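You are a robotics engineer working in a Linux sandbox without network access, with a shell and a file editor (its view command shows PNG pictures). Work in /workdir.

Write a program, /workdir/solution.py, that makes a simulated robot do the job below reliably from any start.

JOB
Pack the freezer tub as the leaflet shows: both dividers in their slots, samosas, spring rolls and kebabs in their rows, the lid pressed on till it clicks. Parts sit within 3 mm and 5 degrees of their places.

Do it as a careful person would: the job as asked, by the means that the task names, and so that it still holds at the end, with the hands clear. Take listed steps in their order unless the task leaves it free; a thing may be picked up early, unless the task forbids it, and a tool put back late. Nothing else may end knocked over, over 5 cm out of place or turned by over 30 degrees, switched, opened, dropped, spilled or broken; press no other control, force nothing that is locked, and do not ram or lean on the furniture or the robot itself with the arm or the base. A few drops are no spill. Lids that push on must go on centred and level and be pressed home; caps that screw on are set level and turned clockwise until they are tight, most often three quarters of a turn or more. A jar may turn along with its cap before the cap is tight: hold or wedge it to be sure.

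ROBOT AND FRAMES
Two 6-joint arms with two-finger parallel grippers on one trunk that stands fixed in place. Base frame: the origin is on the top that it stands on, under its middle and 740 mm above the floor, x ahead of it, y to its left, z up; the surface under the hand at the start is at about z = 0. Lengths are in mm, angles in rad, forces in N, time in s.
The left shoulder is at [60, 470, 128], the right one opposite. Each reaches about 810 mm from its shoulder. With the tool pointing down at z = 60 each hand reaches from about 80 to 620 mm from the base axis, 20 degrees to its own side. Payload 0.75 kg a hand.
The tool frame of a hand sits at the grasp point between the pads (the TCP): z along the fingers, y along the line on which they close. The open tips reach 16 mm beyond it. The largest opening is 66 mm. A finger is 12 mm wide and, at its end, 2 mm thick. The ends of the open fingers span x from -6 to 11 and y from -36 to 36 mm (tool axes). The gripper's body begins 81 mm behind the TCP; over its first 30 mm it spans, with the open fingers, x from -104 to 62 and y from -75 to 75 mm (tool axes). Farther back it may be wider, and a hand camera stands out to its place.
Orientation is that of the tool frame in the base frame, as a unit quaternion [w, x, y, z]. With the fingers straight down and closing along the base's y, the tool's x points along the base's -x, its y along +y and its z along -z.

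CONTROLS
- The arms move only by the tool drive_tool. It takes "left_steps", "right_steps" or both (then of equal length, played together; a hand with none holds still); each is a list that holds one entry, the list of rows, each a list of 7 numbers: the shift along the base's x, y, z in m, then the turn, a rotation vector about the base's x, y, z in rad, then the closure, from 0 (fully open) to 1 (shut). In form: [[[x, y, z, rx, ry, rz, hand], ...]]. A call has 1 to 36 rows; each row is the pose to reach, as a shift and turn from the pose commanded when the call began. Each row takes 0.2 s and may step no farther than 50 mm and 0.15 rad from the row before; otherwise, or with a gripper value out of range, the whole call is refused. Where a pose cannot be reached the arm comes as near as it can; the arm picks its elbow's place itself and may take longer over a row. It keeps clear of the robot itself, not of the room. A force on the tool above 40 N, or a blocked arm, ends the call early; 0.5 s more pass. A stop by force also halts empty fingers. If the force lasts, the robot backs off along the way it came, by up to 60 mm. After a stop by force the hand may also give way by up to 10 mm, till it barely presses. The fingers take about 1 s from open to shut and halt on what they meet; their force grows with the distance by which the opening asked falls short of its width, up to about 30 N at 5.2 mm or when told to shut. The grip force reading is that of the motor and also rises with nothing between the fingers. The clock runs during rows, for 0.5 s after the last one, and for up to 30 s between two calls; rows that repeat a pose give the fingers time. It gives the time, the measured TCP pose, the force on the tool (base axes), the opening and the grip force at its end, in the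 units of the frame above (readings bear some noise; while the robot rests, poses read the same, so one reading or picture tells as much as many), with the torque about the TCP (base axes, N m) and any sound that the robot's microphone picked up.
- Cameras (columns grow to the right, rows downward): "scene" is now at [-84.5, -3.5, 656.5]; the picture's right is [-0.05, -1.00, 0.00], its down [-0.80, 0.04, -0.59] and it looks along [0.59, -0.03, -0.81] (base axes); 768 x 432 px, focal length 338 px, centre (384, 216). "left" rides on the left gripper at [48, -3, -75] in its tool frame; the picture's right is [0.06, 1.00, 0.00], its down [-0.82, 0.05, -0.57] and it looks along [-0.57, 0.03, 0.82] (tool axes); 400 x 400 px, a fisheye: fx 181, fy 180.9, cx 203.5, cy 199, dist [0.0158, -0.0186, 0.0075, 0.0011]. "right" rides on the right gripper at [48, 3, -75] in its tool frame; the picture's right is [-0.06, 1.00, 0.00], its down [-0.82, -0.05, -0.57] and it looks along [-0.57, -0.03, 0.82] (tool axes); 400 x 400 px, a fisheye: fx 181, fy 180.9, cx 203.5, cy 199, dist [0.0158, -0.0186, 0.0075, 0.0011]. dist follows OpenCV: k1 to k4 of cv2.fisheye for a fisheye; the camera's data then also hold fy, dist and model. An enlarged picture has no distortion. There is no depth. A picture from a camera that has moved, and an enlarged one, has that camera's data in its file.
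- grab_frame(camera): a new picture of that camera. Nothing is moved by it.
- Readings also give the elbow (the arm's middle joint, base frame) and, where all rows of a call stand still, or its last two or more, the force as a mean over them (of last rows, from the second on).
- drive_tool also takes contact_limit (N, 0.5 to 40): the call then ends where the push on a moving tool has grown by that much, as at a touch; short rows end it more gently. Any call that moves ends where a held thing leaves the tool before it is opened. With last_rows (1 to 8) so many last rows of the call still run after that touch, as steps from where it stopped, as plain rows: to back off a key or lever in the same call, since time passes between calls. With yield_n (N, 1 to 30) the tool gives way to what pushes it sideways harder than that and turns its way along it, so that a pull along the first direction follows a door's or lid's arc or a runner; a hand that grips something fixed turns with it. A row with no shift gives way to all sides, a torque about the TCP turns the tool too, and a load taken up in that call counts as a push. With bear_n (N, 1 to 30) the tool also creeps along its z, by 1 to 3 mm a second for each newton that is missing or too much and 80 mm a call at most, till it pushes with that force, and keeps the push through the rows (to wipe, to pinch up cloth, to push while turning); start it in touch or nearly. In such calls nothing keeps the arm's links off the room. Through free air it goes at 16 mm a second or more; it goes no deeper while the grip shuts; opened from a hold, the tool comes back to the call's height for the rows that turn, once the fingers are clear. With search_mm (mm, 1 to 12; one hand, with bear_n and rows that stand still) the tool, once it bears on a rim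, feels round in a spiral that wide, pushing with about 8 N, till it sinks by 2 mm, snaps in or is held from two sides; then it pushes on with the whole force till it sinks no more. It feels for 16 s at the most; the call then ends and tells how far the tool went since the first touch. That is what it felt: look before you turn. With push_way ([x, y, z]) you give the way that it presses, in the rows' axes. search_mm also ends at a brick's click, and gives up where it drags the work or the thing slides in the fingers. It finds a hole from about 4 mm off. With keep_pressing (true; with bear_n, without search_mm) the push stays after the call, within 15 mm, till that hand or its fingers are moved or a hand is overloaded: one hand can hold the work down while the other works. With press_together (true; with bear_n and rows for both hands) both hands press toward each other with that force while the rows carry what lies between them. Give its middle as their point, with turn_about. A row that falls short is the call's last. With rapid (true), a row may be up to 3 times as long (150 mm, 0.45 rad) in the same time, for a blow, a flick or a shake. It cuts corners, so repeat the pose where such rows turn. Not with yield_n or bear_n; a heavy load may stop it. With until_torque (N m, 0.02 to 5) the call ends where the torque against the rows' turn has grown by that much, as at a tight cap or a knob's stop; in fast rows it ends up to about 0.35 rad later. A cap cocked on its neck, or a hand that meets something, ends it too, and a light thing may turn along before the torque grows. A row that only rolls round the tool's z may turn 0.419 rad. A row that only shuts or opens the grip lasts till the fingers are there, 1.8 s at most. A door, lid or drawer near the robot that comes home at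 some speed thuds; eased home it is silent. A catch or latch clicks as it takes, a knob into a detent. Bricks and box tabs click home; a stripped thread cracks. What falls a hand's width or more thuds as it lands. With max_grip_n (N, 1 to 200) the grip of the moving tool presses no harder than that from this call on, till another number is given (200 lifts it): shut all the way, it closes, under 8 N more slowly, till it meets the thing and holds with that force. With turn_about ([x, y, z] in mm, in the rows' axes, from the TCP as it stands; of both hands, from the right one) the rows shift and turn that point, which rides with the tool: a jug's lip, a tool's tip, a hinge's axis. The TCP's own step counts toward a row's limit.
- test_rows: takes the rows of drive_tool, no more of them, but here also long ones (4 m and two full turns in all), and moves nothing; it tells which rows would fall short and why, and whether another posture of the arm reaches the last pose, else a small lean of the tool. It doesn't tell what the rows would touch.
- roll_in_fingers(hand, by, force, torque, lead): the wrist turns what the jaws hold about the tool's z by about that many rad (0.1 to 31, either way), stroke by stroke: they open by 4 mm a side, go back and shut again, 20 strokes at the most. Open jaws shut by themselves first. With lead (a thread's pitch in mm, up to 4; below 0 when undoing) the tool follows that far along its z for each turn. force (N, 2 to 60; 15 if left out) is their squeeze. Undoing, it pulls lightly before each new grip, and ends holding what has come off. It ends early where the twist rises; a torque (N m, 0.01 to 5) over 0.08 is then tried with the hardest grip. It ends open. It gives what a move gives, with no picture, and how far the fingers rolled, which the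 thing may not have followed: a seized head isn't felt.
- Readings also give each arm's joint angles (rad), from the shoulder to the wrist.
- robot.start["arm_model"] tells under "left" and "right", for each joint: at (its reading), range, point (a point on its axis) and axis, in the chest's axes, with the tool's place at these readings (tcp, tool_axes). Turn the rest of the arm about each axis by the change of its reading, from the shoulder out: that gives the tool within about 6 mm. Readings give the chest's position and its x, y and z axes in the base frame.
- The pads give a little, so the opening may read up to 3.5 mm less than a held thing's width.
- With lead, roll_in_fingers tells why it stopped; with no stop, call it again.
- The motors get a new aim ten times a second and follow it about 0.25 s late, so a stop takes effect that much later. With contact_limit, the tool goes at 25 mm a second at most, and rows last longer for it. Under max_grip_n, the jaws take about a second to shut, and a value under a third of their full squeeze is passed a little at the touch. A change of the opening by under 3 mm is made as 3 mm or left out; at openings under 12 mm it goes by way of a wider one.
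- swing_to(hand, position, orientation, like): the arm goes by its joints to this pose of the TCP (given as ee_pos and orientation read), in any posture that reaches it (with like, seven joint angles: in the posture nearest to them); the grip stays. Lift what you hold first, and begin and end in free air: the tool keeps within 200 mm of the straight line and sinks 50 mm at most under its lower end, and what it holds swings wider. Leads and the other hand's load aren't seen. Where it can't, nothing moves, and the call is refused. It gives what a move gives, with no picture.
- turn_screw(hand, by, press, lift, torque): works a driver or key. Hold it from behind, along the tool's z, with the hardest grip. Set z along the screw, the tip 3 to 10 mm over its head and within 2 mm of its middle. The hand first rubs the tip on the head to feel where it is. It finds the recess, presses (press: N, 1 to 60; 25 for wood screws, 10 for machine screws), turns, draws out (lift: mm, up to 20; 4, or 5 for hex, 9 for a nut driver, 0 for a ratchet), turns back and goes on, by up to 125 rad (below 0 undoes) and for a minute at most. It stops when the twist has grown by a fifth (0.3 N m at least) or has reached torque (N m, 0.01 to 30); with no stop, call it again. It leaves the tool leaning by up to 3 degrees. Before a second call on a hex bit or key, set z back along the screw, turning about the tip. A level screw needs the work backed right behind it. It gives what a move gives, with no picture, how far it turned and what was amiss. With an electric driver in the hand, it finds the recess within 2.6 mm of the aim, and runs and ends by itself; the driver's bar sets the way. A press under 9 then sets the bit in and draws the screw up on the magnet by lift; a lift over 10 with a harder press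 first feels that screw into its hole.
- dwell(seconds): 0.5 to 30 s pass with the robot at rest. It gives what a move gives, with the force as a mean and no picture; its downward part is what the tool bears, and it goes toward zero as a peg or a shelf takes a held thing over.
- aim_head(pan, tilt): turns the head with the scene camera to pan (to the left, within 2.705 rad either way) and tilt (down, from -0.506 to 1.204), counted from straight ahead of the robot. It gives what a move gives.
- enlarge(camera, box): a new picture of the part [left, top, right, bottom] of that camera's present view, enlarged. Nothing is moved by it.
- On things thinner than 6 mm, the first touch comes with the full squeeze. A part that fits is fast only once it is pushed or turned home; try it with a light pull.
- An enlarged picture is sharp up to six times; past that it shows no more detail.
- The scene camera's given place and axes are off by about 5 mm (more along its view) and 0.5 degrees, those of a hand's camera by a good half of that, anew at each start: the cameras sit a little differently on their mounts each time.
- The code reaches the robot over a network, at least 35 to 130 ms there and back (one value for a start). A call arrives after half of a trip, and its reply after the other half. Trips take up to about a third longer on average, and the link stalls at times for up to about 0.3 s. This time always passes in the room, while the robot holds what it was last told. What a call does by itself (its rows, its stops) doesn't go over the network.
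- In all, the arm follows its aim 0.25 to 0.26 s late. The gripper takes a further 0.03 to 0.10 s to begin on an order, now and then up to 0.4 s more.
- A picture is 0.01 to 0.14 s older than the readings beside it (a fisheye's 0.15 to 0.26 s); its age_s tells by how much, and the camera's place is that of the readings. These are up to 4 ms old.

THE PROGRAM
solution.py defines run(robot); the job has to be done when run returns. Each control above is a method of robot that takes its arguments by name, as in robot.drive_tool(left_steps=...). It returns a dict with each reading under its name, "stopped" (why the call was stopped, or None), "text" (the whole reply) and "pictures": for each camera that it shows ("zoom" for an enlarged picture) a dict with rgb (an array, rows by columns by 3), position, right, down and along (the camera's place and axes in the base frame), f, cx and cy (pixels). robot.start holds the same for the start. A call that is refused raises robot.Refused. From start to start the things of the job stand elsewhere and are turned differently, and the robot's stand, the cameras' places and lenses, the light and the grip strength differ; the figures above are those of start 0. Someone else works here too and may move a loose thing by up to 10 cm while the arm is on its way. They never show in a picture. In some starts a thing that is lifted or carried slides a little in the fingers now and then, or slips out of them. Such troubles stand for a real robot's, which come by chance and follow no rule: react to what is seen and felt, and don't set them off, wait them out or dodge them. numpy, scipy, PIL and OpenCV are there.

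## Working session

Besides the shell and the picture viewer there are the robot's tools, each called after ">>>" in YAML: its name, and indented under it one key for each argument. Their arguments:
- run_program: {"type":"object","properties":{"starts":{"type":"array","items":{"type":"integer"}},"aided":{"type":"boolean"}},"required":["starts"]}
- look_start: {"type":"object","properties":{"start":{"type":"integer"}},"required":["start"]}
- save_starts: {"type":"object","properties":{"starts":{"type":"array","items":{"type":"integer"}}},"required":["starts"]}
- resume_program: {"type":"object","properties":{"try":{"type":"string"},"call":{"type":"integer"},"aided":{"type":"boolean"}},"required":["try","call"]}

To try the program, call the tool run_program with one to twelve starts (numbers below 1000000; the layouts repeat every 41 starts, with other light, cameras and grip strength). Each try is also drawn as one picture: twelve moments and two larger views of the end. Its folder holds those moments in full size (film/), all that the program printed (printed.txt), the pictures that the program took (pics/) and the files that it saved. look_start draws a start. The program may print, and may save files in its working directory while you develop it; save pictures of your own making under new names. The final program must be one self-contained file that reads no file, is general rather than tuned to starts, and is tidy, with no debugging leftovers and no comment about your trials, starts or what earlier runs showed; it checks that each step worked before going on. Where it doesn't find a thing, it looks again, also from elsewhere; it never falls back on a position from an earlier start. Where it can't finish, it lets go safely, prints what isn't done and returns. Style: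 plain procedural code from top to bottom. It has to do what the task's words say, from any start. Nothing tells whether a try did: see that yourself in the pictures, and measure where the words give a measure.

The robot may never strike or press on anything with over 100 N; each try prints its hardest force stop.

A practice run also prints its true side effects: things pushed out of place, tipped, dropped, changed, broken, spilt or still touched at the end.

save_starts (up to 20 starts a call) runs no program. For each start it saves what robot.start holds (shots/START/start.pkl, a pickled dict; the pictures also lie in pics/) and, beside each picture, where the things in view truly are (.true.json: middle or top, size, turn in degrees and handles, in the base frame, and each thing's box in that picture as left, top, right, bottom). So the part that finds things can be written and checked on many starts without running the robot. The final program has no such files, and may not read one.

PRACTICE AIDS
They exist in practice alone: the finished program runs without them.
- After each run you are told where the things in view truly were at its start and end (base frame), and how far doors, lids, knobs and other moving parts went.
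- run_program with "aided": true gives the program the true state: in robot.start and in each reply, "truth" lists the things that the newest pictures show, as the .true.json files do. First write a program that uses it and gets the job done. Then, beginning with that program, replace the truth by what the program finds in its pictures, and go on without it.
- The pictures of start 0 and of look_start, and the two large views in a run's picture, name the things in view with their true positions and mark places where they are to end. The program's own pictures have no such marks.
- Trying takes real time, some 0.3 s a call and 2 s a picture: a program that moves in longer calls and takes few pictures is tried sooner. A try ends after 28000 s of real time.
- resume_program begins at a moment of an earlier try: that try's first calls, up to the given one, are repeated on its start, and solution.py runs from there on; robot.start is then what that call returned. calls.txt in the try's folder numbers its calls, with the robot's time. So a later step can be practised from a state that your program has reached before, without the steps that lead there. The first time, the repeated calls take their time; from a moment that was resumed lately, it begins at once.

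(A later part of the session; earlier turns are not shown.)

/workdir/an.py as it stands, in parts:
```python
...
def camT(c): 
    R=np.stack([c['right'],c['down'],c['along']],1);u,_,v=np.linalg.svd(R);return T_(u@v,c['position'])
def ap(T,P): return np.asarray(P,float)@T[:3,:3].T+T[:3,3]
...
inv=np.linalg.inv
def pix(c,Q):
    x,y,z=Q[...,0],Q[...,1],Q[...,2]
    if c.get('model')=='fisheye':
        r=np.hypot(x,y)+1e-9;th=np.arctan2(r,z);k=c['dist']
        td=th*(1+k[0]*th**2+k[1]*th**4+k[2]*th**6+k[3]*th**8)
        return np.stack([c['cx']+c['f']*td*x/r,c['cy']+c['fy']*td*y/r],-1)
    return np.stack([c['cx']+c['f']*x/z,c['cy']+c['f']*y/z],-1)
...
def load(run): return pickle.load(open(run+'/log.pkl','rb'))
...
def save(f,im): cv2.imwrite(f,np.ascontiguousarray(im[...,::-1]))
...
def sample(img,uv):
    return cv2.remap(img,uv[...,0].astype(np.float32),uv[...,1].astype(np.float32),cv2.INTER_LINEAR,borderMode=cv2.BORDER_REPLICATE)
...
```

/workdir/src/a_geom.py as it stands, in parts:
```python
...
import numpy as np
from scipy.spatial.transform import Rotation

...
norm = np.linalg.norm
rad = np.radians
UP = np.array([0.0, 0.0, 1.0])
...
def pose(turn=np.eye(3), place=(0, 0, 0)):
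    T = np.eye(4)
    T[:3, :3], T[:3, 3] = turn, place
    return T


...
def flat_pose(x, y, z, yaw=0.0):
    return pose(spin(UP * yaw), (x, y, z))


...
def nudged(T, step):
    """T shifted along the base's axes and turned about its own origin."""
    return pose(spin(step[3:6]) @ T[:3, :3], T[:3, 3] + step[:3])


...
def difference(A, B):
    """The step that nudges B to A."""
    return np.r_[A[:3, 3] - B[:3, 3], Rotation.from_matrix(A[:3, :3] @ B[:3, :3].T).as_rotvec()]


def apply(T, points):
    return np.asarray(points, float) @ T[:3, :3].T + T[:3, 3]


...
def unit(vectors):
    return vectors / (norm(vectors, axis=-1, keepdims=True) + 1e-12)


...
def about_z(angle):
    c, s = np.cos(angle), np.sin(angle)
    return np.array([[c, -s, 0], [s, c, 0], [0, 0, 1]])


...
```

View /workdir/tmp/h15.png

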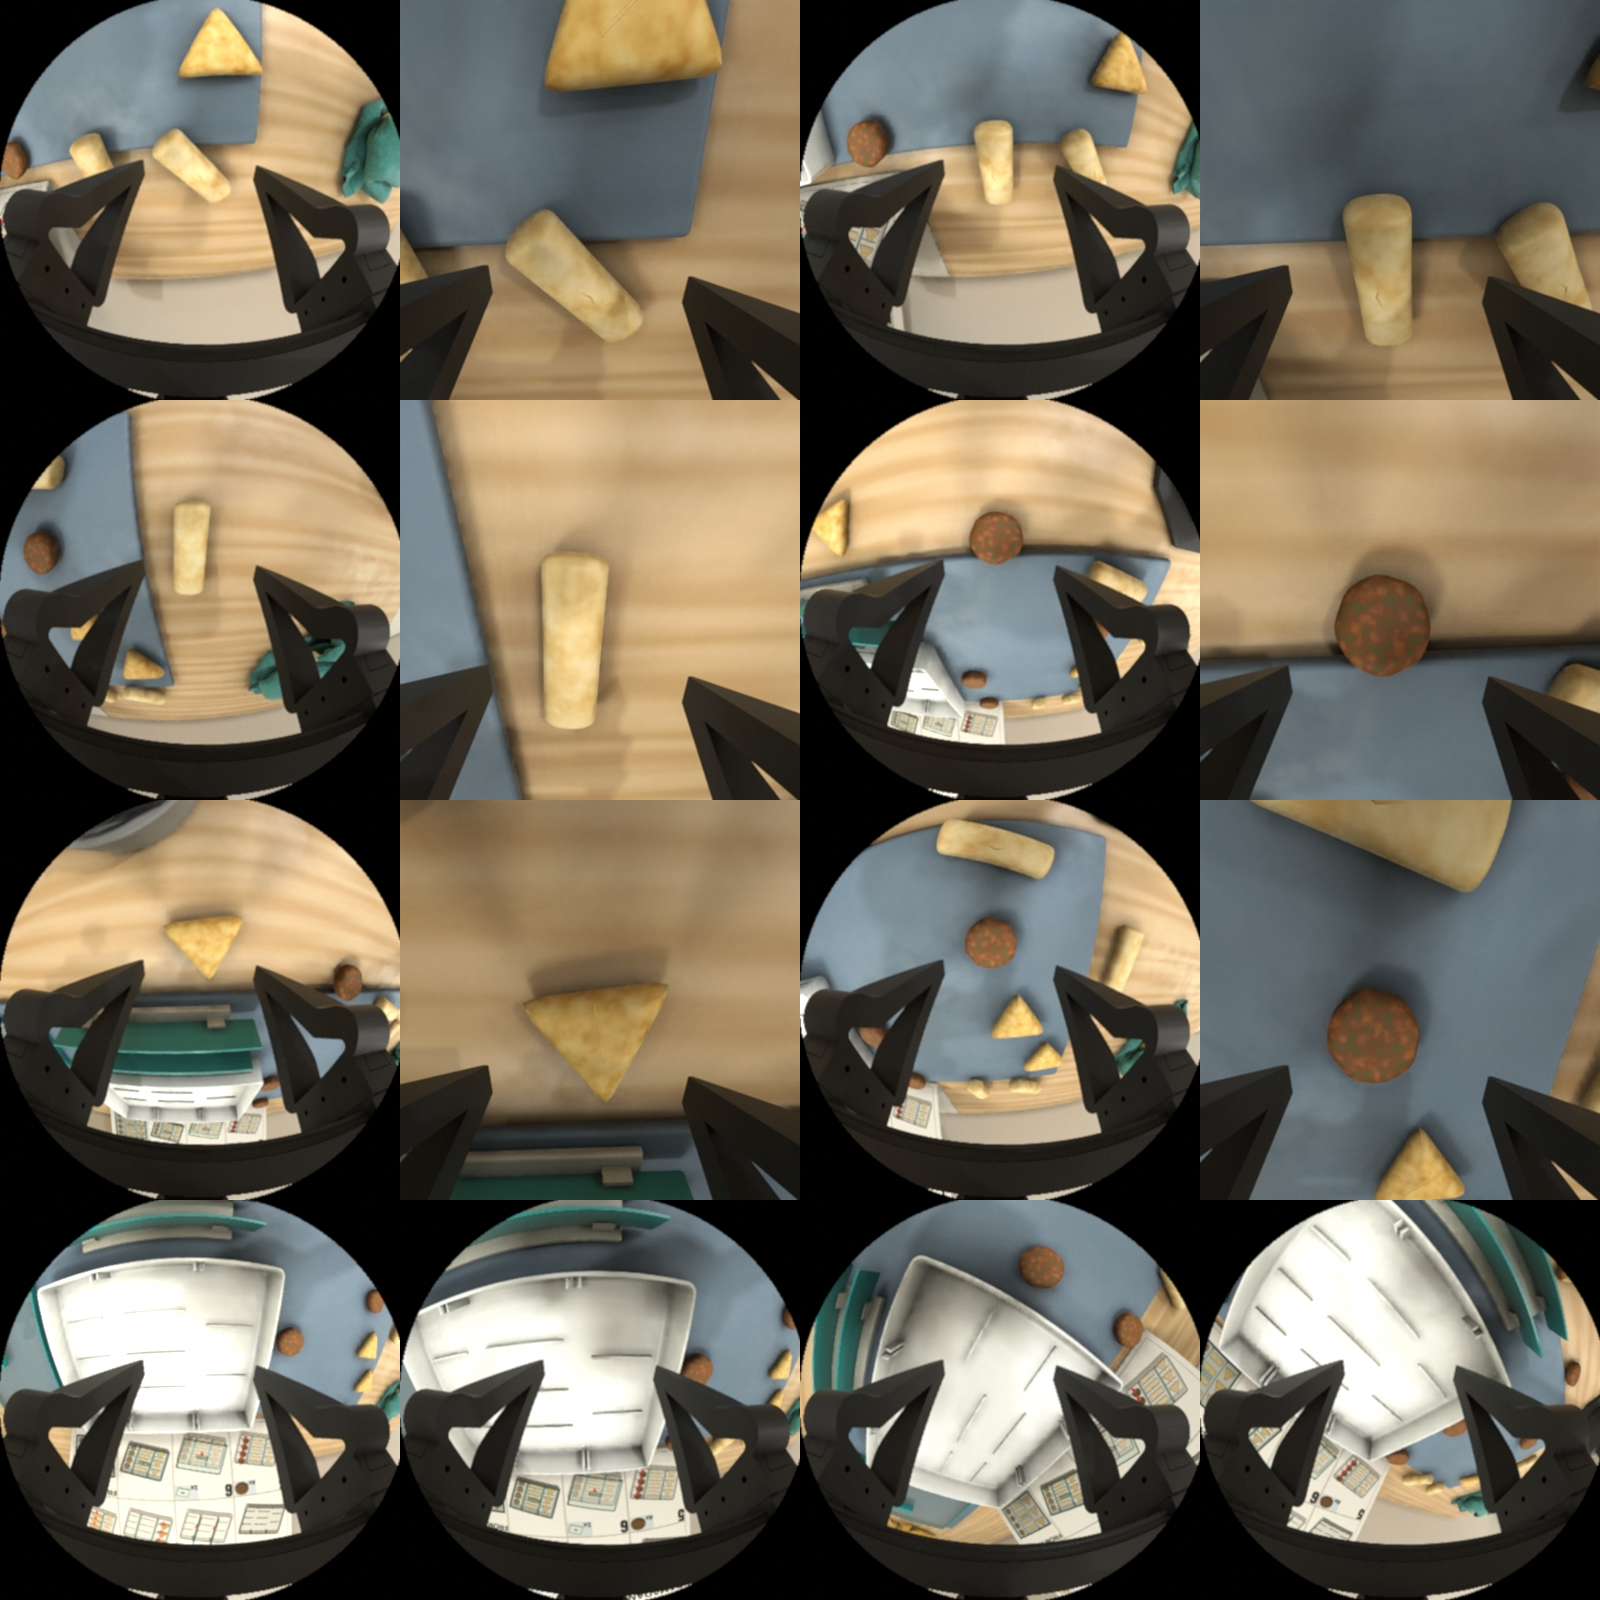

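```bash
cd /workdir && cat > t8.py <<'E'
from an import *
rows=[]
for s in (0,10,13,19):
    L=load('runs/007_start%d'%s)
    tiles=[list(r['pictures'].values())[0]['rgb'] for t,r in L if t=='tile']
    foods=[list(r['pictures'].values())[0]['rgb'] for t,r in L if t=='food']
    im=np.hstack([tiles[2][:400,200:],tiles[5][:400,200:],foods[1]])
    g=np.log(cv2.GaussianBlur(im.astype(np.float32),(0,0),1.2)+4)
    a=g[...,0]-g[...,1];b=g[...,1]-g[...,2]
    y=b-2*a
    wood=(a+b>0.35)
    print(s,np.median(a[wood]),np.median(b[wood]),np.polyfit(a[wood],b[wood],1))
    y=y-np.median(y[wood])
    v=np.clip(100+y*500,0,255).astype(np.uint8)
    rows.append(np.vstack([im,np.dstack([v]*3)]))
save('tmp/a.png',cv2.resize(np.hstack([np.vstack(rows[:2]),np.vstack(rows[2:])]),None,fx=0.6,fy=0.6,interpolation=cv2.INTER_AREA))
E
python t8.py
```

```text
0 0.2104485 0.33289242 [0.87 0.16]
10 0.27026033 0.38832664 [ 1.69 -0.06]
13 0.23626137 0.38260984 [0.82 0.19]
19 0.25329876 0.32499576 [0.89 0.11]
```

View /workdir/tmp/a.png

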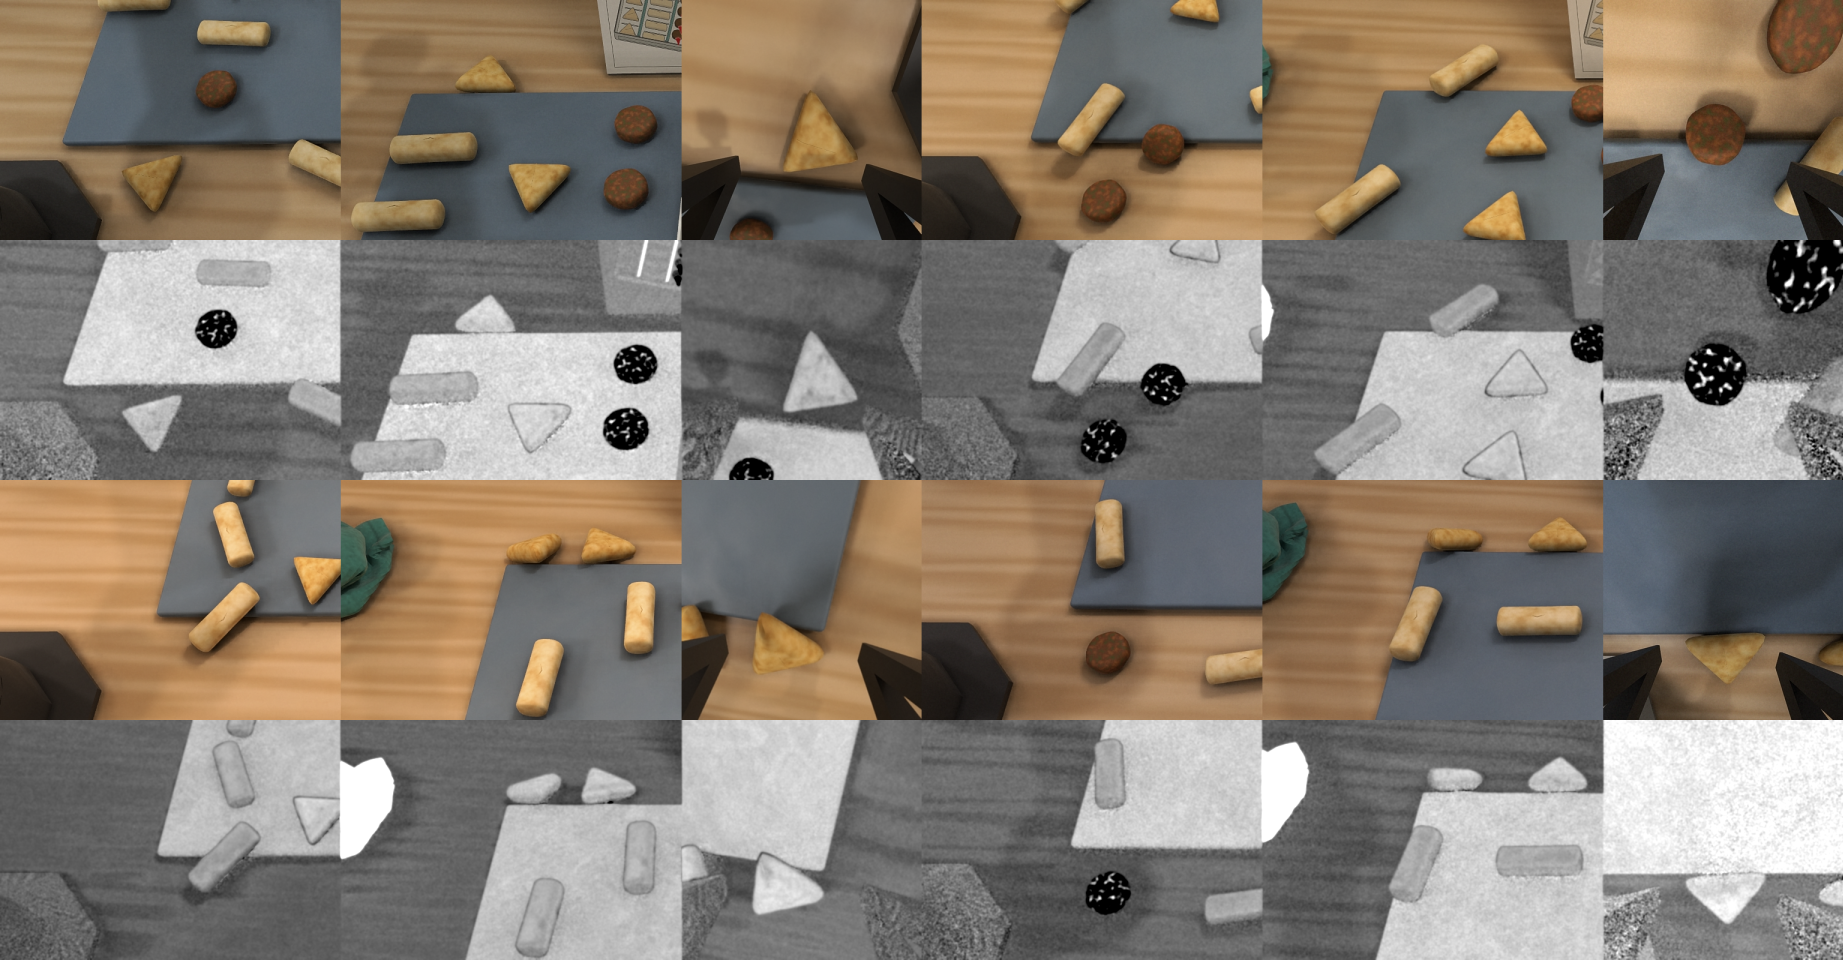

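```bash
cd /workdir && cat > t9.py <<'E'
from an import *
import json
def ab(p):
    g=np.log(np.asarray(p,float)+4);return np.stack([g[...,0]-g[...,1],g[...,1]-g[...,2],g[...,1]],-1)
for s in range(20):
    r=pickle.load(open(f'shots/{s}/start.pkl','rb'));c=r['pictures']['scene'];C=camT(c)
    import glob
    tr=json.load(open(glob.glob(f'shots/{s}/pics/*scene.true.json')[0]))
    if isinstance(tr,dict): tr=[v for v in tr.values() if isinstance(v,list)][0]
    im=cv2.GaussianBlur(c['rgb'].astype(np.float32),(0,0),1)
    def at(P): return ab(sample(im,pix(c,ap(inv(C),np.array(P,float)))[None])[0])
    g=lambda n,dz=0:np.median(at([np.array(o['centre'])+[0,0,dz] for o in tr if o['name']==n]),0)
    tub=[o for o in tr if o['name']=='freezer tub'][0]['centre']
    wood=np.median(at([[x,y,0] for x in range(60,170,7) for y in range(-300,-80,10)]),0)
    mat=np.median(at([[x,tub[1]+y,12] for x in range(190,500,20) for y in range(180,400,20)]),0)
    f=lambda v:'%5.2f %5.2f %5.2f'%tuple(v)
    print(s,'wood',f(wood),'|mat',f(mat-wood),'|tub',f(g('freezer tub')-wood),'|roll',f(g('spring roll',10)-wood),'|sam',f(g('samosa',10)-wood),'|keb',f(g('kebab',8)-wood),'|div',f(g('teal divider',8)-wood))
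E
python t9.py; python - <<'E'
import json,glob
tr=json.load(open(glob.glob('/workdir/shots/15/pics/*scene.true.json')[0]))
print(str(tr)[:3500])
E
```

```text
0 wood  0.20  0.33  4.82 |mat -0.30 -0.39 -0.36 |tub -0.18 -0.27  0.46 |roll -0.07 -0.01  0.24 |sam  0.02  0.21 -0.02 |keb  0.17  0.12 -0.58 |div -0.68 -0.25 -0.40
1 wood  0.22  0.34  4.92 |mat -0.29 -0.39 -0.33 |tub -0.18 -0.27  0.47 |roll -0.10 -0.10 -0.08 |sam  0.02  0.19 -0.00 |keb  0.17  0.10 -0.54 |div -0.32 -0.28 -0.73
2 wood  0.23  0.36  4.96 |mat -0.29 -0.39 -0.31 |tub -0.17 -0.28  0.50 |roll -0.02 -0.01 -0.11 |sam  0.00  0.17  0.11 |keb  0.02 -0.10 -0.48 |div -0.38 -0.28 -0.74
3 wood  0.21  0.34  4.93 |mat -0.29 -0.38 -0.29 |tub -0.17 -0.27  0.41 |roll -0.04  0.03  0.15 |sam  0.03  0.23  0.10 |keb  0.21  0.12 -0.58 |div -0.67 -0.22 -0.48
4 wood  0.22  0.33  4.97 |mat -0.28 -0.38 -0.35 |tub -0.17 -0.28  0.43 |roll -0.03  0.05  0.15 |sam  0.04  0.27  0.06 |keb  0.19  0.10 -0.57 |div -0.74 -0.21 -0.75
5 wood  0.25  0.32  4.85 |mat -0.30 -0.39 -0.39 |tub -0.18 -0.26  0.17 |roll -0.03  0.06  0.03 |sam  0.06  0.28 -0.13 |keb  0.18  0.13 -1.04 |div -0.69 -0.24 -0.79
6 wood  0.22  0.36  4.93 |mat -0.29 -0.39 -0.32 |tub -0.18 -0.27  0.36 |roll -0.03  0.05  0.15 |sam  0.04  0.28  0.05 |keb  0.18  0.10 -0.55 |div -0.69 -0.20 -0.76
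7 wood  0.19  0.34  5.08 |mat -0.28 -0.38 -0.33 |tub -0.18 -0.28  0.33 |roll -0.02  0.08  0.03 |sam  0.03  0.25  0.13 |keb  0.18  0.07 -0.56 |div -0.71 -0.19 -0.86
8 wood  0.17  0.35  5.02 |mat -0.28 -0.38 -0.38 |tub -0.17 -0.28  0.42 |roll -0.02  0.07  0.14 |sam  0.03  0.24  0.05 |keb  0.17  0.09 -0.60 |div -0.78 -0.20 -0.81
9 wood  0.13  0.28  5.17 |mat -0.28 -0.36 -0.37 |tub -0.15 -0.28  0.39 |roll -0.03  0.07  0.11 |sam  0.04  0.27  0.04 |keb  0.17  0.08 -0.56 |div -0.40 -0.25 -0.19
10 wood  0.26  0.35  5.05 |mat -0.27 -0.36 -0.29 |tub -0.19 -0.27  0.33 |roll -0.02  0.09  0.15 |sam  0.03  0.25  0.07 |keb  0.21  0.10 -0.56 |div -0.69 -0.17 -0.72
11 wood  0.22  0.37  4.91 |mat -0.28 -0.38 -0.34 |tub -0.17 -0.28  0.38 |roll -0.03  0.05  0.06 |sam  0.04  0.25 -0.02 |keb  0.19  0.10 -0.60 |div -0.67 -0.18 -0.85
12 wood  0.19  0.35  5.04 |mat -0.28 -0.38 -0.37 |tub -0.17 -0.28  0.30 |roll -0.04  0.03  0.13 |sam  0.02  0.23  0.13 |keb  0.21  0.11 -0.63 |div -0.68 -0.18 -0.78
13 wood  0.22  0.35  5.02 |mat -0.28 -0.37 -0.36 |tub -0.18 -0.28  0.42 |roll -0.03  0.06  0.13 |sam  0.04  0.27  0.05 |keb  0.21  0.15 -0.72 |div -0.57 -0.22 -0.49
14 wood  0.20  0.32  4.87 |mat -0.29 -0.38 -0.34 |tub -0.18 -0.26  0.21 |roll -0.02  0.08  0.01 |sam  0.04  0.25  0.02 |keb  0.16  0.09 -0.62 |div -0.76 -0.18 -0.77
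15 wood  0.17  0.27  4.96 |mat -0.29 -0.39 -0.32 |tub -0.17 -0.27  0.46 |roll -0.01  0.06  0.07 |sam  0.04  0.20  0.04 |keb  0.20  0.11 -0.61 |div -0.78 -0.22 -0.64
16 wood  0.20  0.34  4.82 |mat -0.30 -0.39 -0.31 |tub -0.18 -0.26  0.22 |roll -0.03  0.08  0.21 |sam  0.02  0.24  0.10 |keb  0.19  0.13 -0.63 |div -0.81 -0.20 -0.68
17 wood  0.16  0.30  5.02 |mat -0.29 -0.38 -0.32 |tub -0.18 -0.27  0.44 |roll -0.03  0.07  0.17 |sam  0.04  0.26  0.07 |keb  0.18  0.09 -0.55 |div -0.76 -0.21 -0.72
18 wood  0.20  0.32  4.81 |mat -0.30 -0.39 -0.34 |tub -0.18 -0.26  0.47 |roll -0.05  0.02  0.21 |sam  0.04  0.28  0.02 |keb  0.17  0.10 -0.57 |div -0.75 -0.22 -0.79
19 wood  0.24  0.30  4.93 |mat -0.29 -0.38 -0.36 |tub -0.17 -0.26  0.39 |roll -0.02  0.07 -0.25 |sam -0.03 -0.03 -0.69 |keb  0.20  0.12 -1.04 |div -0.30 -0.22 -0.70
{'time_s': 0.0, 'things': [{'name': 'freezer tub', 'centre': [402.0, -8.0, 33.0], 'size': [270.0, 226.0, 42.0], 'yaw': -90.0, 'tilt': 0, 'foot_top_z': [12.0, 54.0], 'box': [341, 101, 470, 196]}, {'name': 'teal divider', 'centre': [245.0, -8.0, 38.0], 'size': [219.0, 3.0, 36.0], 'yaw': -90.0, 'tilt': 0, 'foot_top_z': [20.0, 56.0], 'box': [350, 198, 459, 213]}, {'name': 'teal divider', 'centre': [205.0, -8.0, 38.0], 'size': [219.0, 3.0, 36.0], 'yaw': -90.0, 'tilt': 0, 'foot_top_z': [20.0, 56.0], 'box': [348, 215, 460, 231]}, {'name': 'samosa', 'centre': [123.0, 46.0, 11.0], 'size': [60.0, 53.0, 21.0], 'yaw': 156.0, 'tilt': 0, 'foot_top_z': [0.0, 21.0], 'box': [355, 247, 385, 273]}, {'name': 'samosa', 'centre': [359.0, 353.0, 23.0], 'size': [60.0, 53.0, 21.0], 'yaw': 91.0, 'tilt': 0, 'foot_top_z': [12.0, 33.0], 'box': [237, 146, 263, 166]}, {'name': 'samosa', 'centre': [436.0, 393.0, 23.0], 'size': [60.0, 53.0, 21.0], 'yaw': 95.0, 'tilt': 0, 'foot_top_z': [12.0, 33.0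], 'box': [229, 120, 253, 139]}, {'name': 'spring roll', 'centre': [538.0, 376.0, 19.0], 'size': [78.0, 27.0, 23.0], 'yaw': 38.0, 'tilt': 15, 'foot_top_z': [-2.0, 40.0], 'box': [247, 90, 267, 111]}, {'name': 'spring roll', 'centre': [537.0, 292.0, 20.0], 'size': [78.0, 27.0, 23.0], 'yaw': -176.0, 'tilt': 14, 'foot_top_z': [-1.0, 41.0], 'box': [281, 91, 297, 114]}, {'name': 'spring roll', 'centre': [302.0, 470.0, 12.0], 'size': [78.0, 27.0, 23.0], 'yaw': -6.0, 'tilt': 180, 'foot_top_z': [0.0, 23.0], 'box': [178, 161, 204, 194]}, {'name': 'spring roll', 'centre': [206.0, 336.0, 24.0], 'size': [78.0, 27.0, 23.0], 'yaw': -108.0, 'tilt': 0, 'foot_top_z': [12.0, 35.0], 'box': [218, 204, 256, 228]}, {'name': 'kebab', 'centre': [502.0, 182.0, 21.0], 'size': [41.0, 41.0, 18.0], 'yaw': -2.0, 'tilt': 0, 'foot_top_z': [12.0, 30.0], 'box': [322, 106, 339, 122]}, {'name': 'kebab', 'centre': [381.0, 169.0, 21.0], 'size': [41.0, 41.0, 18.0], 'yaw': 46.0, 'tilt': 0, 'foot_top_z': [12.0, 30.0], 'box': [320, 145, 338, 162]}, {'name': 'kebab', 'centre': [163.0, 215.0, 15.0], 'size': [41.0, 41.0, 18.0], 'yaw': 129.0, 'tilt': 24, 'foot_top_z': [-5.0, 34.0], 'box': [281, 230, 303, 250]}, {'name': 'kebab', 'centre': [281.0, 330.0, 21.0], 'size': [41.0, 41.0, 18.0], 'yaw': 50.0, 'tilt': 0, 'foot_top_z': [12.0, 30.0], 'box': [239, 177, 260, 196]}, {'name': 'clear lid', 'centre': [350.0, -300.0, 27.0], 'size': [278.0, 234.0, 29.0], 'yaw': 0.0, 'tilt': 0, 'foot_top_z': [12.0, 41.0], 'box': [479, 124, 606, 238]}, {'name': 'yellow napkin', 'centre': [386.0, -594.0, 18.0], 'corners': [[276.0, -567.0, 5.0], [483.0, -660.0, 1.0], [501.0, -579.0, 2.0], [272.0, -558.0, 13.0]], 'top_z': 78.0, 'own_corners': [[355.0, -617.0, 1.0], [272.0, -558.0, 13.0], [461.0, -622.0, 18.0], [483.0, -660.0, 1.0]], 'lies_open':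 0.2, 'box': [628, 131, 704, 216]}]}
```

```bash
cd /workdir
cat > src/b_vision.py <<'E'


# ---------------------------------------------------------------- pictures

WOOD = np.array([0.21, 0.33])


def project(picture, points):
    """Pixels of points that are given in the camera's frame."""
    flat, depth = points[..., :2], points[..., 2:]
    if picture.get("model") == "fisheye":
        radius = norm(flat, axis=-1, keepdims=True) + 1e-9
        angle = np.arctan2(radius, depth)
        flat = flat / radius * angle * np.polyval([*picture["dist"][::-1], 1], angle ** 2)
    else:
        flat = flat / np.maximum(depth, 1e-3)
    return flat * [picture["f"], picture.get("fy", picture["f"])] + [picture["cx"], picture["cy"]]


def pixels_of(picture, points):
    return project(picture, apply(inv(picture["eye"]), points))


def in_view(picture, pixels, rim=3):
    height, width = picture["rgb"].shape[:2]
    inside = (pixels > rim).all(-1) & (pixels < [width - rim, height - rim]).all(-1)
    if picture.get("model") == "fisheye":
        inside &= norm(pixels - [picture["cx"], picture["cy"]], axis=-1) < 0.485 * width - rim
    return inside


def sample(image, pixels):
    return cv2.remap(image, pixels.astype(np.float32), None, cv2.INTER_LINEAR, borderMode=cv2.BORDER_REPLICATE)


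def colours(rgb, blur):
    """Redness, yellowness and brightness on a log scale: the first two hardly change in a shadow."""
    log = np.log(cv2.GaussianBlur(rgb.astype(np.float32), (0, 0), blur) + 4)
    return log[..., 0] - log[..., 1], log[..., 1] - log[..., 2], log[..., 1]


def colour_cast(rgb):
    """The colour that this camera gives the wooden table."""
    red, yellow, light = colours(rgb, 1.5)
    hues = np.c_[red.ravel(), yellow.ravel()][(light.ravel() > 4.2) & (rgb.max(2).ravel() < 250)]
    wood = WOOD
    for width in (0.2, 0.12, 0.08):
        close = hues[norm(hues - wood, axis=1) < width]
        wood = np.median(close, 0) if len(close) else wood
    return wood


def ramp(values, zero, one):
    return np.clip((values - zero) / (one - zero), 0, 1)


def cue(picture, name):
    """An image that is high on the named material and low around it."""
    if name not in picture:
        red, yellow, light = colours(picture["rgb"], 0.7 if name in ("bright", "dark") else 1.0)
        red, yellow = red - picture["cast"][0], yellow - picture["cast"][1]
        warm = ramp(red + yellow, -0.35, -0.08) * ramp(light, 2.9, 3.4)
        if name == "pastry":
            image = warm * ramp(yellow - 2 * red, 0.01, 0.11) * ramp(yellow, 0.75, 0.55)
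        elif name == "meat":
            image = warm * ramp(red - 0.25 * yellow, 0.02, 0.11) * ramp(yellow, -0.25, -0.1)
            size = int(2.5 * picture["f"] / picture["range"]) * 2 + 1
            image = cv2.morphologyEx(image.astype(np.float32), cv2.MORPH_CLOSE,
                                     cv2.getStructuringElement(cv2.MORPH_ELLIPSE, (size, size)))
        elif name == "teal":
            image = ramp(yellow - red, 0.05, 0.45) * ramp(red, -0.3, -0.45)
        elif name == "mat":
            image = ramp(red + yellow, -0.15, -0.55)
        else:
            image = light * (2.5 if name == "bright" else -2.5)
        picture[name] = image.astype(np.float32)
    return picture[name]


def top_view(picture, name, height, corner, size, scale):
    """The cue as it would lie on a level plane; rows run along x and columns along y, from corner on."""
    rows, columns = np.mgrid[:size[0], :size[1]]
    points = np.dstack([corner[0] + rows * scale, corner[1] + columns * scale, np.full(size, height)])
    pixels = pixels_of(picture, points)
    return sample(cue(picture, name), pixels) * in_view(picture, pixels, 0)


# ---------------------------------------------------------------- outlines and fitting them

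def box_points(x, y, z):
    return np.array(list(itertools.product(x, y, z)), float)


def block(points):
    """A convex body as its planes: a point lies inside where all of them give less than zero."""
    return np.unique(ConvexHull(points).equations.round(5), axis=0)


def moved_blocks(T, blocks):
    return [planes @ inv(T) for planes in blocks]


def hidden(origin, points, blocks, margin):
    """Which points a block hides from the origin."""
    covered = np.zeros(len(points), bool)
    for planes in blocks:
        start = planes[:, :3] @ origin + planes[:, 3] - margin
        slope = (points - origin) @ planes[:, :3].T + 1e-9
        cut = -start / slope
        covered |= np.where(slope < 0, cut, 0).max(1).clip(0) < np.where(slope > 0, cut, 1).min(1).clip(None, 1)
    return covered


def line(start, end, step):
    """Points along an edge, each with the edge's direction. Seen from above, the thing lies on its left."""
    start, end = np.array(start, float), np.array(end, float)
    shares = np.linspace(0, 1, max(2, int(norm(end - start) / step) + 1))[:, None]
    return np.c_[start + shares * (end - start), np.tile(unit(end - start), (len(shares), 1))]


def rectangle(half_x, half_y, z, corner, step):
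    turns = np.array([[1, 0, 0], [0, 1, 0], [-1, 0, 0], [0, -1, 0], [1, 0, 0]])
    half = np.array([half_x, half_y, 0])
    return np.vstack([line(out * half - along * (half - corner) + UP * z, out * half + along * (half - corner) + UP * z, step)
                      for out, along in zip(turns, turns[1:])])


def silhouette(points, M, count=60):
    """The outline of a convex body that lies at M in the camera's frame."""
    seen = apply(M, points)
    way = unit(seen.mean(0))
    across = unit(np.cross(way, [0.6, 0.8, 0]))
    flat = seen @ np.c_[np.cross(way, across), across] / (seen @ way)[:, None]
    ring = cv2.convexHull((flat * 1000).astype(np.float32), returnPoints=False).ravel()
    ring = np.r_[ring, ring[0]]
    length = np.r_[0, np.cumsum(norm(np.diff(flat[ring], axis=0), axis=1))]
    marks = (np.arange(count) + 0.5) / count * length[-1]
    side = np.searchsorted(length, marks) - 1
    along = points[ring[side + 1]] - points[ring[side]]
    share = (marks - length[side]) / (length[side + 1] - length[side])
    return np.c_[points[ring[side]] + share[:, None] * along, unit(along)]


def find_edges(picture, name, edges, M, reach):
    """For the edge points in sight: where the cue drops most within reach (mm) of them, and by how much."""
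    points = apply(M, edges[:, :3])
    at = project(picture, points)
    keep = in_view(picture, at) & (points[:, 2] > 0)
    keep[keep] = ~hidden(picture["eye"][:3, 3], apply(picture["eye"], points[keep]), picture["blocks"], 1.0 + reach / 3)
    edges, points, at = edges[keep], points[keep], at[keep]
    if not len(edges):
        return np.zeros((0, 9))
    out = unit(project(picture, points + 0.1 * edges[:, 3:] @ M[:3, :3].T) - at) @ [[0, 1], [-1, 0]]
    scale = picture["f"] / norm(points, axis=1)
    width = np.maximum(reach * scale, 2.0)
    steps = np.linspace(-1, 1, 41)
    spots = at[:, None] + (width[:, None] * steps)[..., None] * out[:, None]
    gap = (np.maximum(1.2, width / 8)[:, None] * out)[:, None]
    drop = sample(cue(picture, name), spots - gap) - sample(cue(picture, name), spots + gap)
    best = (drop * (1 - 0.3 * steps ** 2)).argmax(1)
    rows = np.arange(len(best))
    strength = drop[rows, best] * (np.abs(steps[best]) < 1)
    return np.c_[edges[:, :3], spots[rows, best], out, np.maximum(0.5, 0.3 * scale), strength]


def align(pictures, outline, placed, size, reaches):
    """Fit size unknowns, each about 1 at most, so that an outline lies on the edges in the pictures.

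    placed(x) gives the thing's pose in each picture's camera frame, and outline(M) its edges by cue.
    Returns the unknowns, what is known of them (their inverse covariance) and the share of the outline found.
    """
    x = np.zeros(size)
    for reach in reaches:
        found = [np.vstack([find_edges(picture, name, edges, M, reach) for name, edges in outline(M)])
                 for picture, M in zip(pictures, placed(x))]

        def misses(values):
            return np.concatenate([((project(picture, apply(M, f[:, :3])) - f[:, 3:5]) * f[:, 5:7]).sum(1) / f[:, 7]
                                   for picture, M, f in zip(pictures, placed(values), found)])

        trust = ramp(np.vstack(found)[:, 8], 0.08, 0.3)
        start, miss = x, misses(x)
        slopes = np.array([misses(x + 1e-3 * step) - miss for step in np.eye(size)]).T / 1e-3
        spread = max(1.0, reach / 1.5)
        for width in (3, 2, 1.5, 1.5):
            left = (miss + slopes @ (x - start)) / spread
            weights = 0.3 * trust / (1 + (left / width) ** 2) / spread ** 2
            known = slopes.T @ (slopes * weights[:, None]) + np.eye(size)
            x = np.linalg.solve(known, slopes.T @ (weights * (slopes @ start - miss)))
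    good = (trust > 0.5) & (np.abs(misses(x)) < 3)
    return x, known, good.sum() / max(len(good), 20)


def locate(pictures, outline, T, spread, reaches):
    """A thing's pose, from a guess T that is off by about spread (shifts and turns, base axes)."""
    eyes = [inv(picture["eye"]) for picture in pictures]
    x, _, share = align(pictures, outline, lambda x: [eye @ nudged(T, x * spread) for eye in eyes], 6, reaches)
    return nudged(T, x * spread), share
E
sed -i 's/^from scipy.spatial.transform import Rotation/from scipy.spatial import ConvexHull\nfrom scipy.spatial.transform import Rotation/' src/a_geom.py
cat > dev.py <<'E'
import pickle,glob,sys,time
import numpy as np
np.set_printoptions(precision=2,suppress=True,linewidth=170)
for f in sorted(glob.glob('/workdir/src/[a-z]_*.py')): exec(compile(open(f).read(),f,'exec'))
def load(run): return pickle.load(open(run+'/log.pkl','rb'))
def save(f,im): cv2.imwrite(f,np.ascontiguousarray(im[...,::-1]))
def given(c):
    u,_,v=np.linalg.svd(np.c_[c['right'],c['down'],c['along']]);return pose(u@v,c['position'])
def draw(p,items,s=1,gain=1):
    im=cv2.resize(np.clip(p['rgb']*float(gain),0,255).astype(np.uint8),None,fx=s,fy=s,interpolation=cv2.INTER_CUBIC)
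    for outline,T in items:
        M=inv(p['eye'])@T
        for name,e in outline(M):
            P=apply(T,e[:,:3]);h=hidden(p['eye'][:3,3],P,p['blocks'],1)
            for q,hh in zip(pixels_of(p,P),h):
                if abs(q).max()<3000: cv2.circle(im,tuple(int(v) for v in((q+.5)*s-.5).round()),1,(0,0,255) if hh else (255,0,0),-1)
    return im
def sheet(ims,cols,f='/workdir/tmp/a.png',s=1):
    h=max(i.shape[0] for i in ims);w=max(i.shape[1] for i in ims)
    W=np.zeros((h*((len(ims)+cols-1)//cols),w*cols,3),np.uint8)
    for k,i in enumerate(ims):
        if i.ndim==2: i=np.dstack([np.clip(i*255,0,255).astype(np.uint8)]*3)
        W[k//cols*h:k//cols*h+i.shape[0],k%cols*w:k%cols*w+i.shape[1]]=i
    save(f,cv2.resize(W,None,fx=s,fy=s,interpolation=cv2.INTER_AREA))
E
cat > t10.py <<'E'
from dev import *
ims=[]
for s in (0,10,19):
    L=load('runs/007_start%d'%s)
    cast={k:colour_cast(v['rgb']) for k,v in L[0][1]['pictures'].items()};print(cast)
    tiles=[list(r['pictures'].values())[0] for t,r in L if t=='tile']
    foods=[list(r['pictures'].values())[0] for t,r in L if t=='food']
    for p,c,rg in((tiles[2],'scene',750),(tiles[5],'scene',900),(foods[1],'left',140),(foods[3],'left',140)):
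        p=dict(p,cast=cast[c],range=rg)
        im=np.dstack([cue(p,'meat'),cue(p,'pastry'),cue(p,'teal')])*255
        ims.append(np.vstack([p['rgb'][:400,-500:],im.astype(np.uint8)[:400,-500:]]))
sheet(ims,6,s=0.6)
E
python t10.py
```

```text
{'scene': array([0.21, 0.33], dtype=float32), 'right': array([0.17, 0.33], dtype=float32), 'left': array([0.21, 0.32], dtype=float32)}
{'scene': array([0.27, 0.36], dtype=float32), 'right': array([0.14, 0.18], dtype=float32), 'left': array([0.23, 0.33], dtype=float32)}
{'scene': array([0.25, 0.31], dtype=float32), 'right': array([0.2 , 0.33], dtype=float32), 'left': array([0.17, 0.25], dtype=float32)}
```

View /workdir/tmp/a.png

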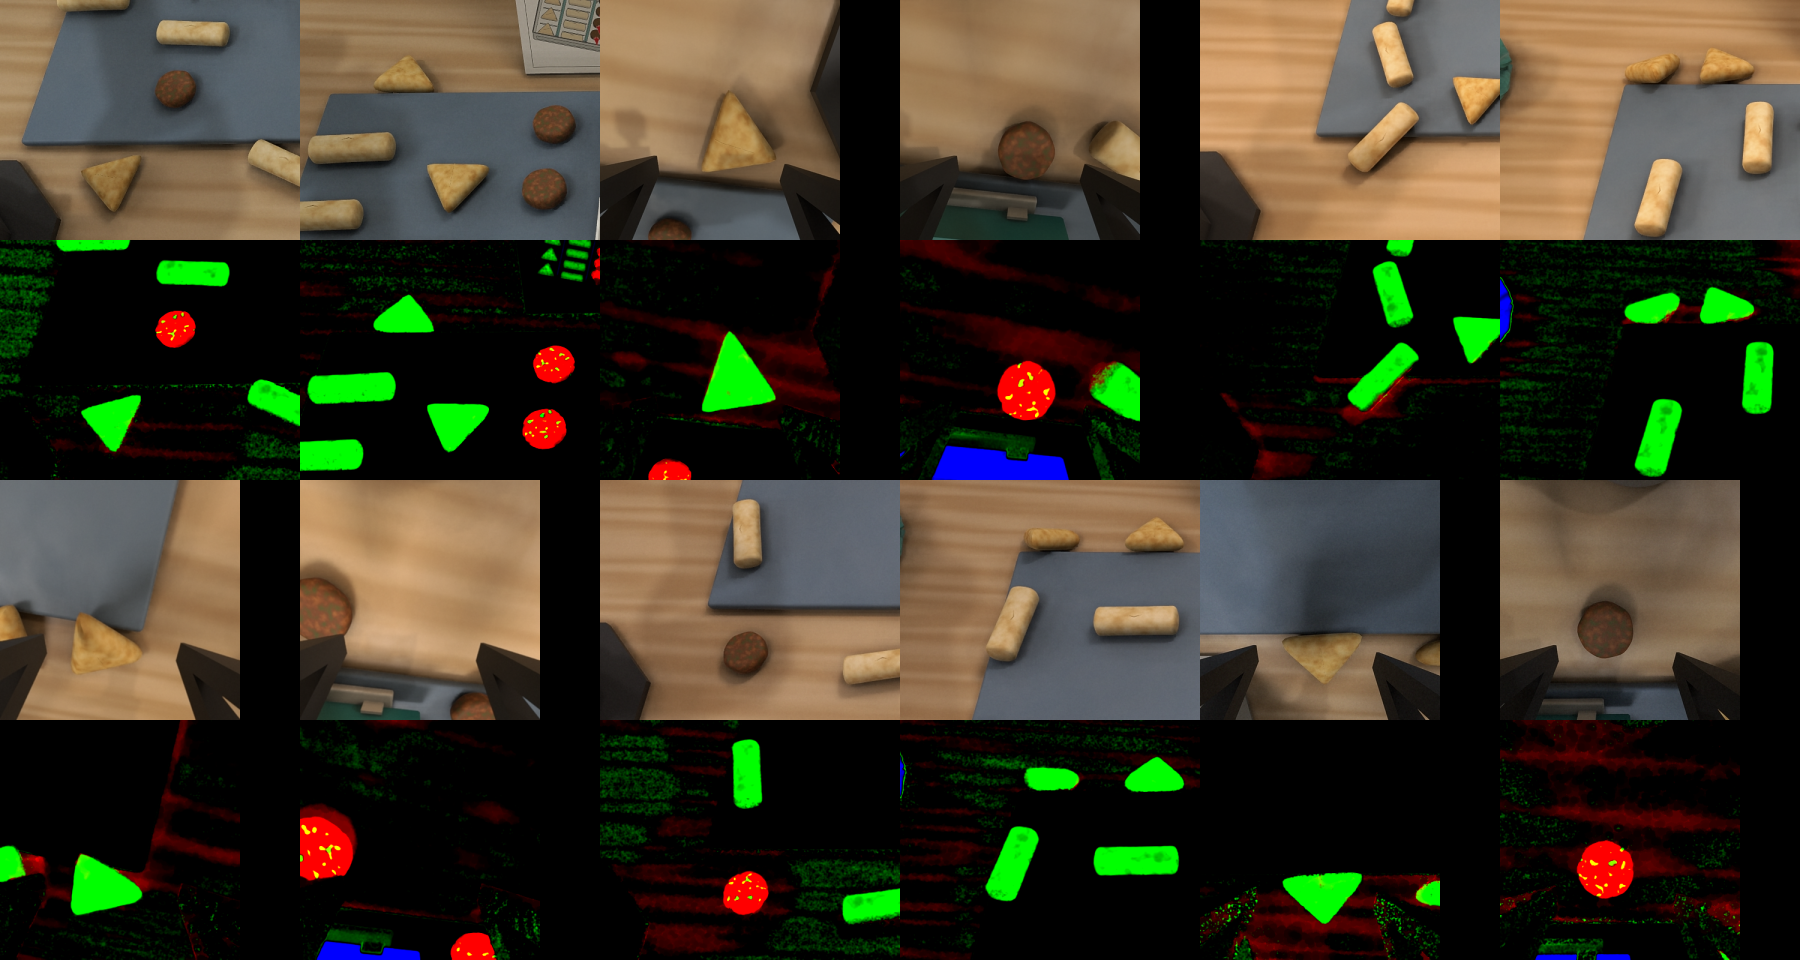

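```bash
cd /workdir && cat > src/c_things.py <<'E'


# ---------------------------------------------------------------- the parts
# The tub's frame has its origin under its middle, x toward the far wall and y toward the samosas.
# A food's and a divider's frame has its origin in the middle of it; the lid's lies under its middle.

MAT_TOP = 12.0
TUB_X, TUB_Y, TUB_TOP, TUB_WALL, TUB_FLOOR = 112.7, 134.7, 42.0, 2.3, 2.5
SLOTS = (49.0, -56.0)
RIBS = [(x, 61, 121) for x in (-36, 36)] + [(x, *y) for x in (-54, 0, 54) for y in ((-43.5, 36.5), (-123, -67))]
DIVIDER = box_points((-109.5, 109.5), (-1.5, 1.5), (-18, 18))


def rounded(outline, height, power, inset):
    """A convex body with this outline at half its height, which draws in toward the top and the bottom."""
    angles = np.linspace(-np.pi / 2, np.pi / 2, 9)
    bend = lambda values: np.sign(values) * np.abs(values) ** (2 / power)
    return np.vstack([np.c_[outline * (1 - np.array(inset) * (1 - bend(np.cos(angle)))),
                            np.full(len(outline), height / 2 * bend(np.sin(angle)))] for angle in angles])


def rounded_polygon(corners, radius):
    angles = np.arange(24) * np.pi / 12
    ways = np.c_[np.cos(angles + 0.13), np.sin(angles + 0.13)]
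    return np.array(corners)[(ways @ np.array(corners).T).argmax(1)] + radius * ways


def samosa_points(reach=32.5, radius=2.0, power=2.5, inset=0.5):
    return rounded(rounded_polygon([reach * about_z(k * 2 * np.pi / 3)[:2, 0] for k in range(3)], radius), 21, power, inset)


def roll_points(length=39.0, width=13.5, radius=5.0, power=2.3, end=0.08, inset=0.9):
    corners = list(itertools.product((radius - length, length - radius), (radius - width, width - radius)))
    return rounded(rounded_polygon(corners, radius), 23, power, (end, inset))


def kebab_points(radius=20.3, power=2.5, inset=0.35):
    return rounded(rounded_polygon([(0, 0)], radius), 18, power, inset)


def tub_outline(M):
    ribs = [silhouette(box_points((x - 1.2, x + 1.2), (y0, y1), (TUB_FLOOR, TUB_FLOOR + 3)), M, 12) for x, y0, y1 in RIBS]
    return [("bright", rectangle(TUB_X, TUB_Y, TUB_TOP, 8, 4)), ("dark", np.vstack(ribs))]
E
cat > t11.py <<'E'
from dev import *
ims=[]
for s in (0,8,10,13,15,19):
    L=load('runs/007_start%d'%s)
    cast=colour_cast(L[0][1]['pictures']['scene']['rgb'])
    t,r=[x for x in L if x[0]=='tub'][0]
    p=dict(r['pictures']['zoom'],cast=cast,range=750,blocks=[]);p['eye']=given(p)
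    o=[o for o in r['truth'] if o['name']=='freezer tub'][0]
    T0=flat_pose(o['centre'][0],o['centre'][1],12,rad(o['yaw']+90))
    t0=time.time()
    T,sh=locate([p],lambda M:tub_outline(M)[:1],T0,np.array([8,8,8,.015,.015,.015]),(12,8,4,2,1,1))
    d=difference(T,T0);print(s,d[:3],np.degrees(d[3:]),sh,time.time()-t0)
    ims.append(draw(p,[(tub_outline,T)]))
sheet(ims[:4],2,s=1.2)
E
python t11.py
```

```text
0 [-5.87  2.28 -1.23] [-0.21 -2.93  0.42] 0.9358974358974359 0.023607254028320312
8 [ 6.78  7.48 -1.95] [ 0.32 -0.22  0.72] 1.0 0.023156166076660156
10 [ 7.81  6.03 -1.47] [-0.   -0.25  0.33] 1.0 0.019276142120361328
13 [-2.3   3.33 -2.67] [-0.09  0.18 -0.31] 1.0 0.018146038055419922
15 [ 0.86 -9.25 -4.26] [-0.09  0.35 -0.37] 1.0 0.018378496170043945
19 [-14.89   8.26  10.34] [ 0.54 -0.93 -0.  ] 0.6837606837606838 0.019121408462524414
```

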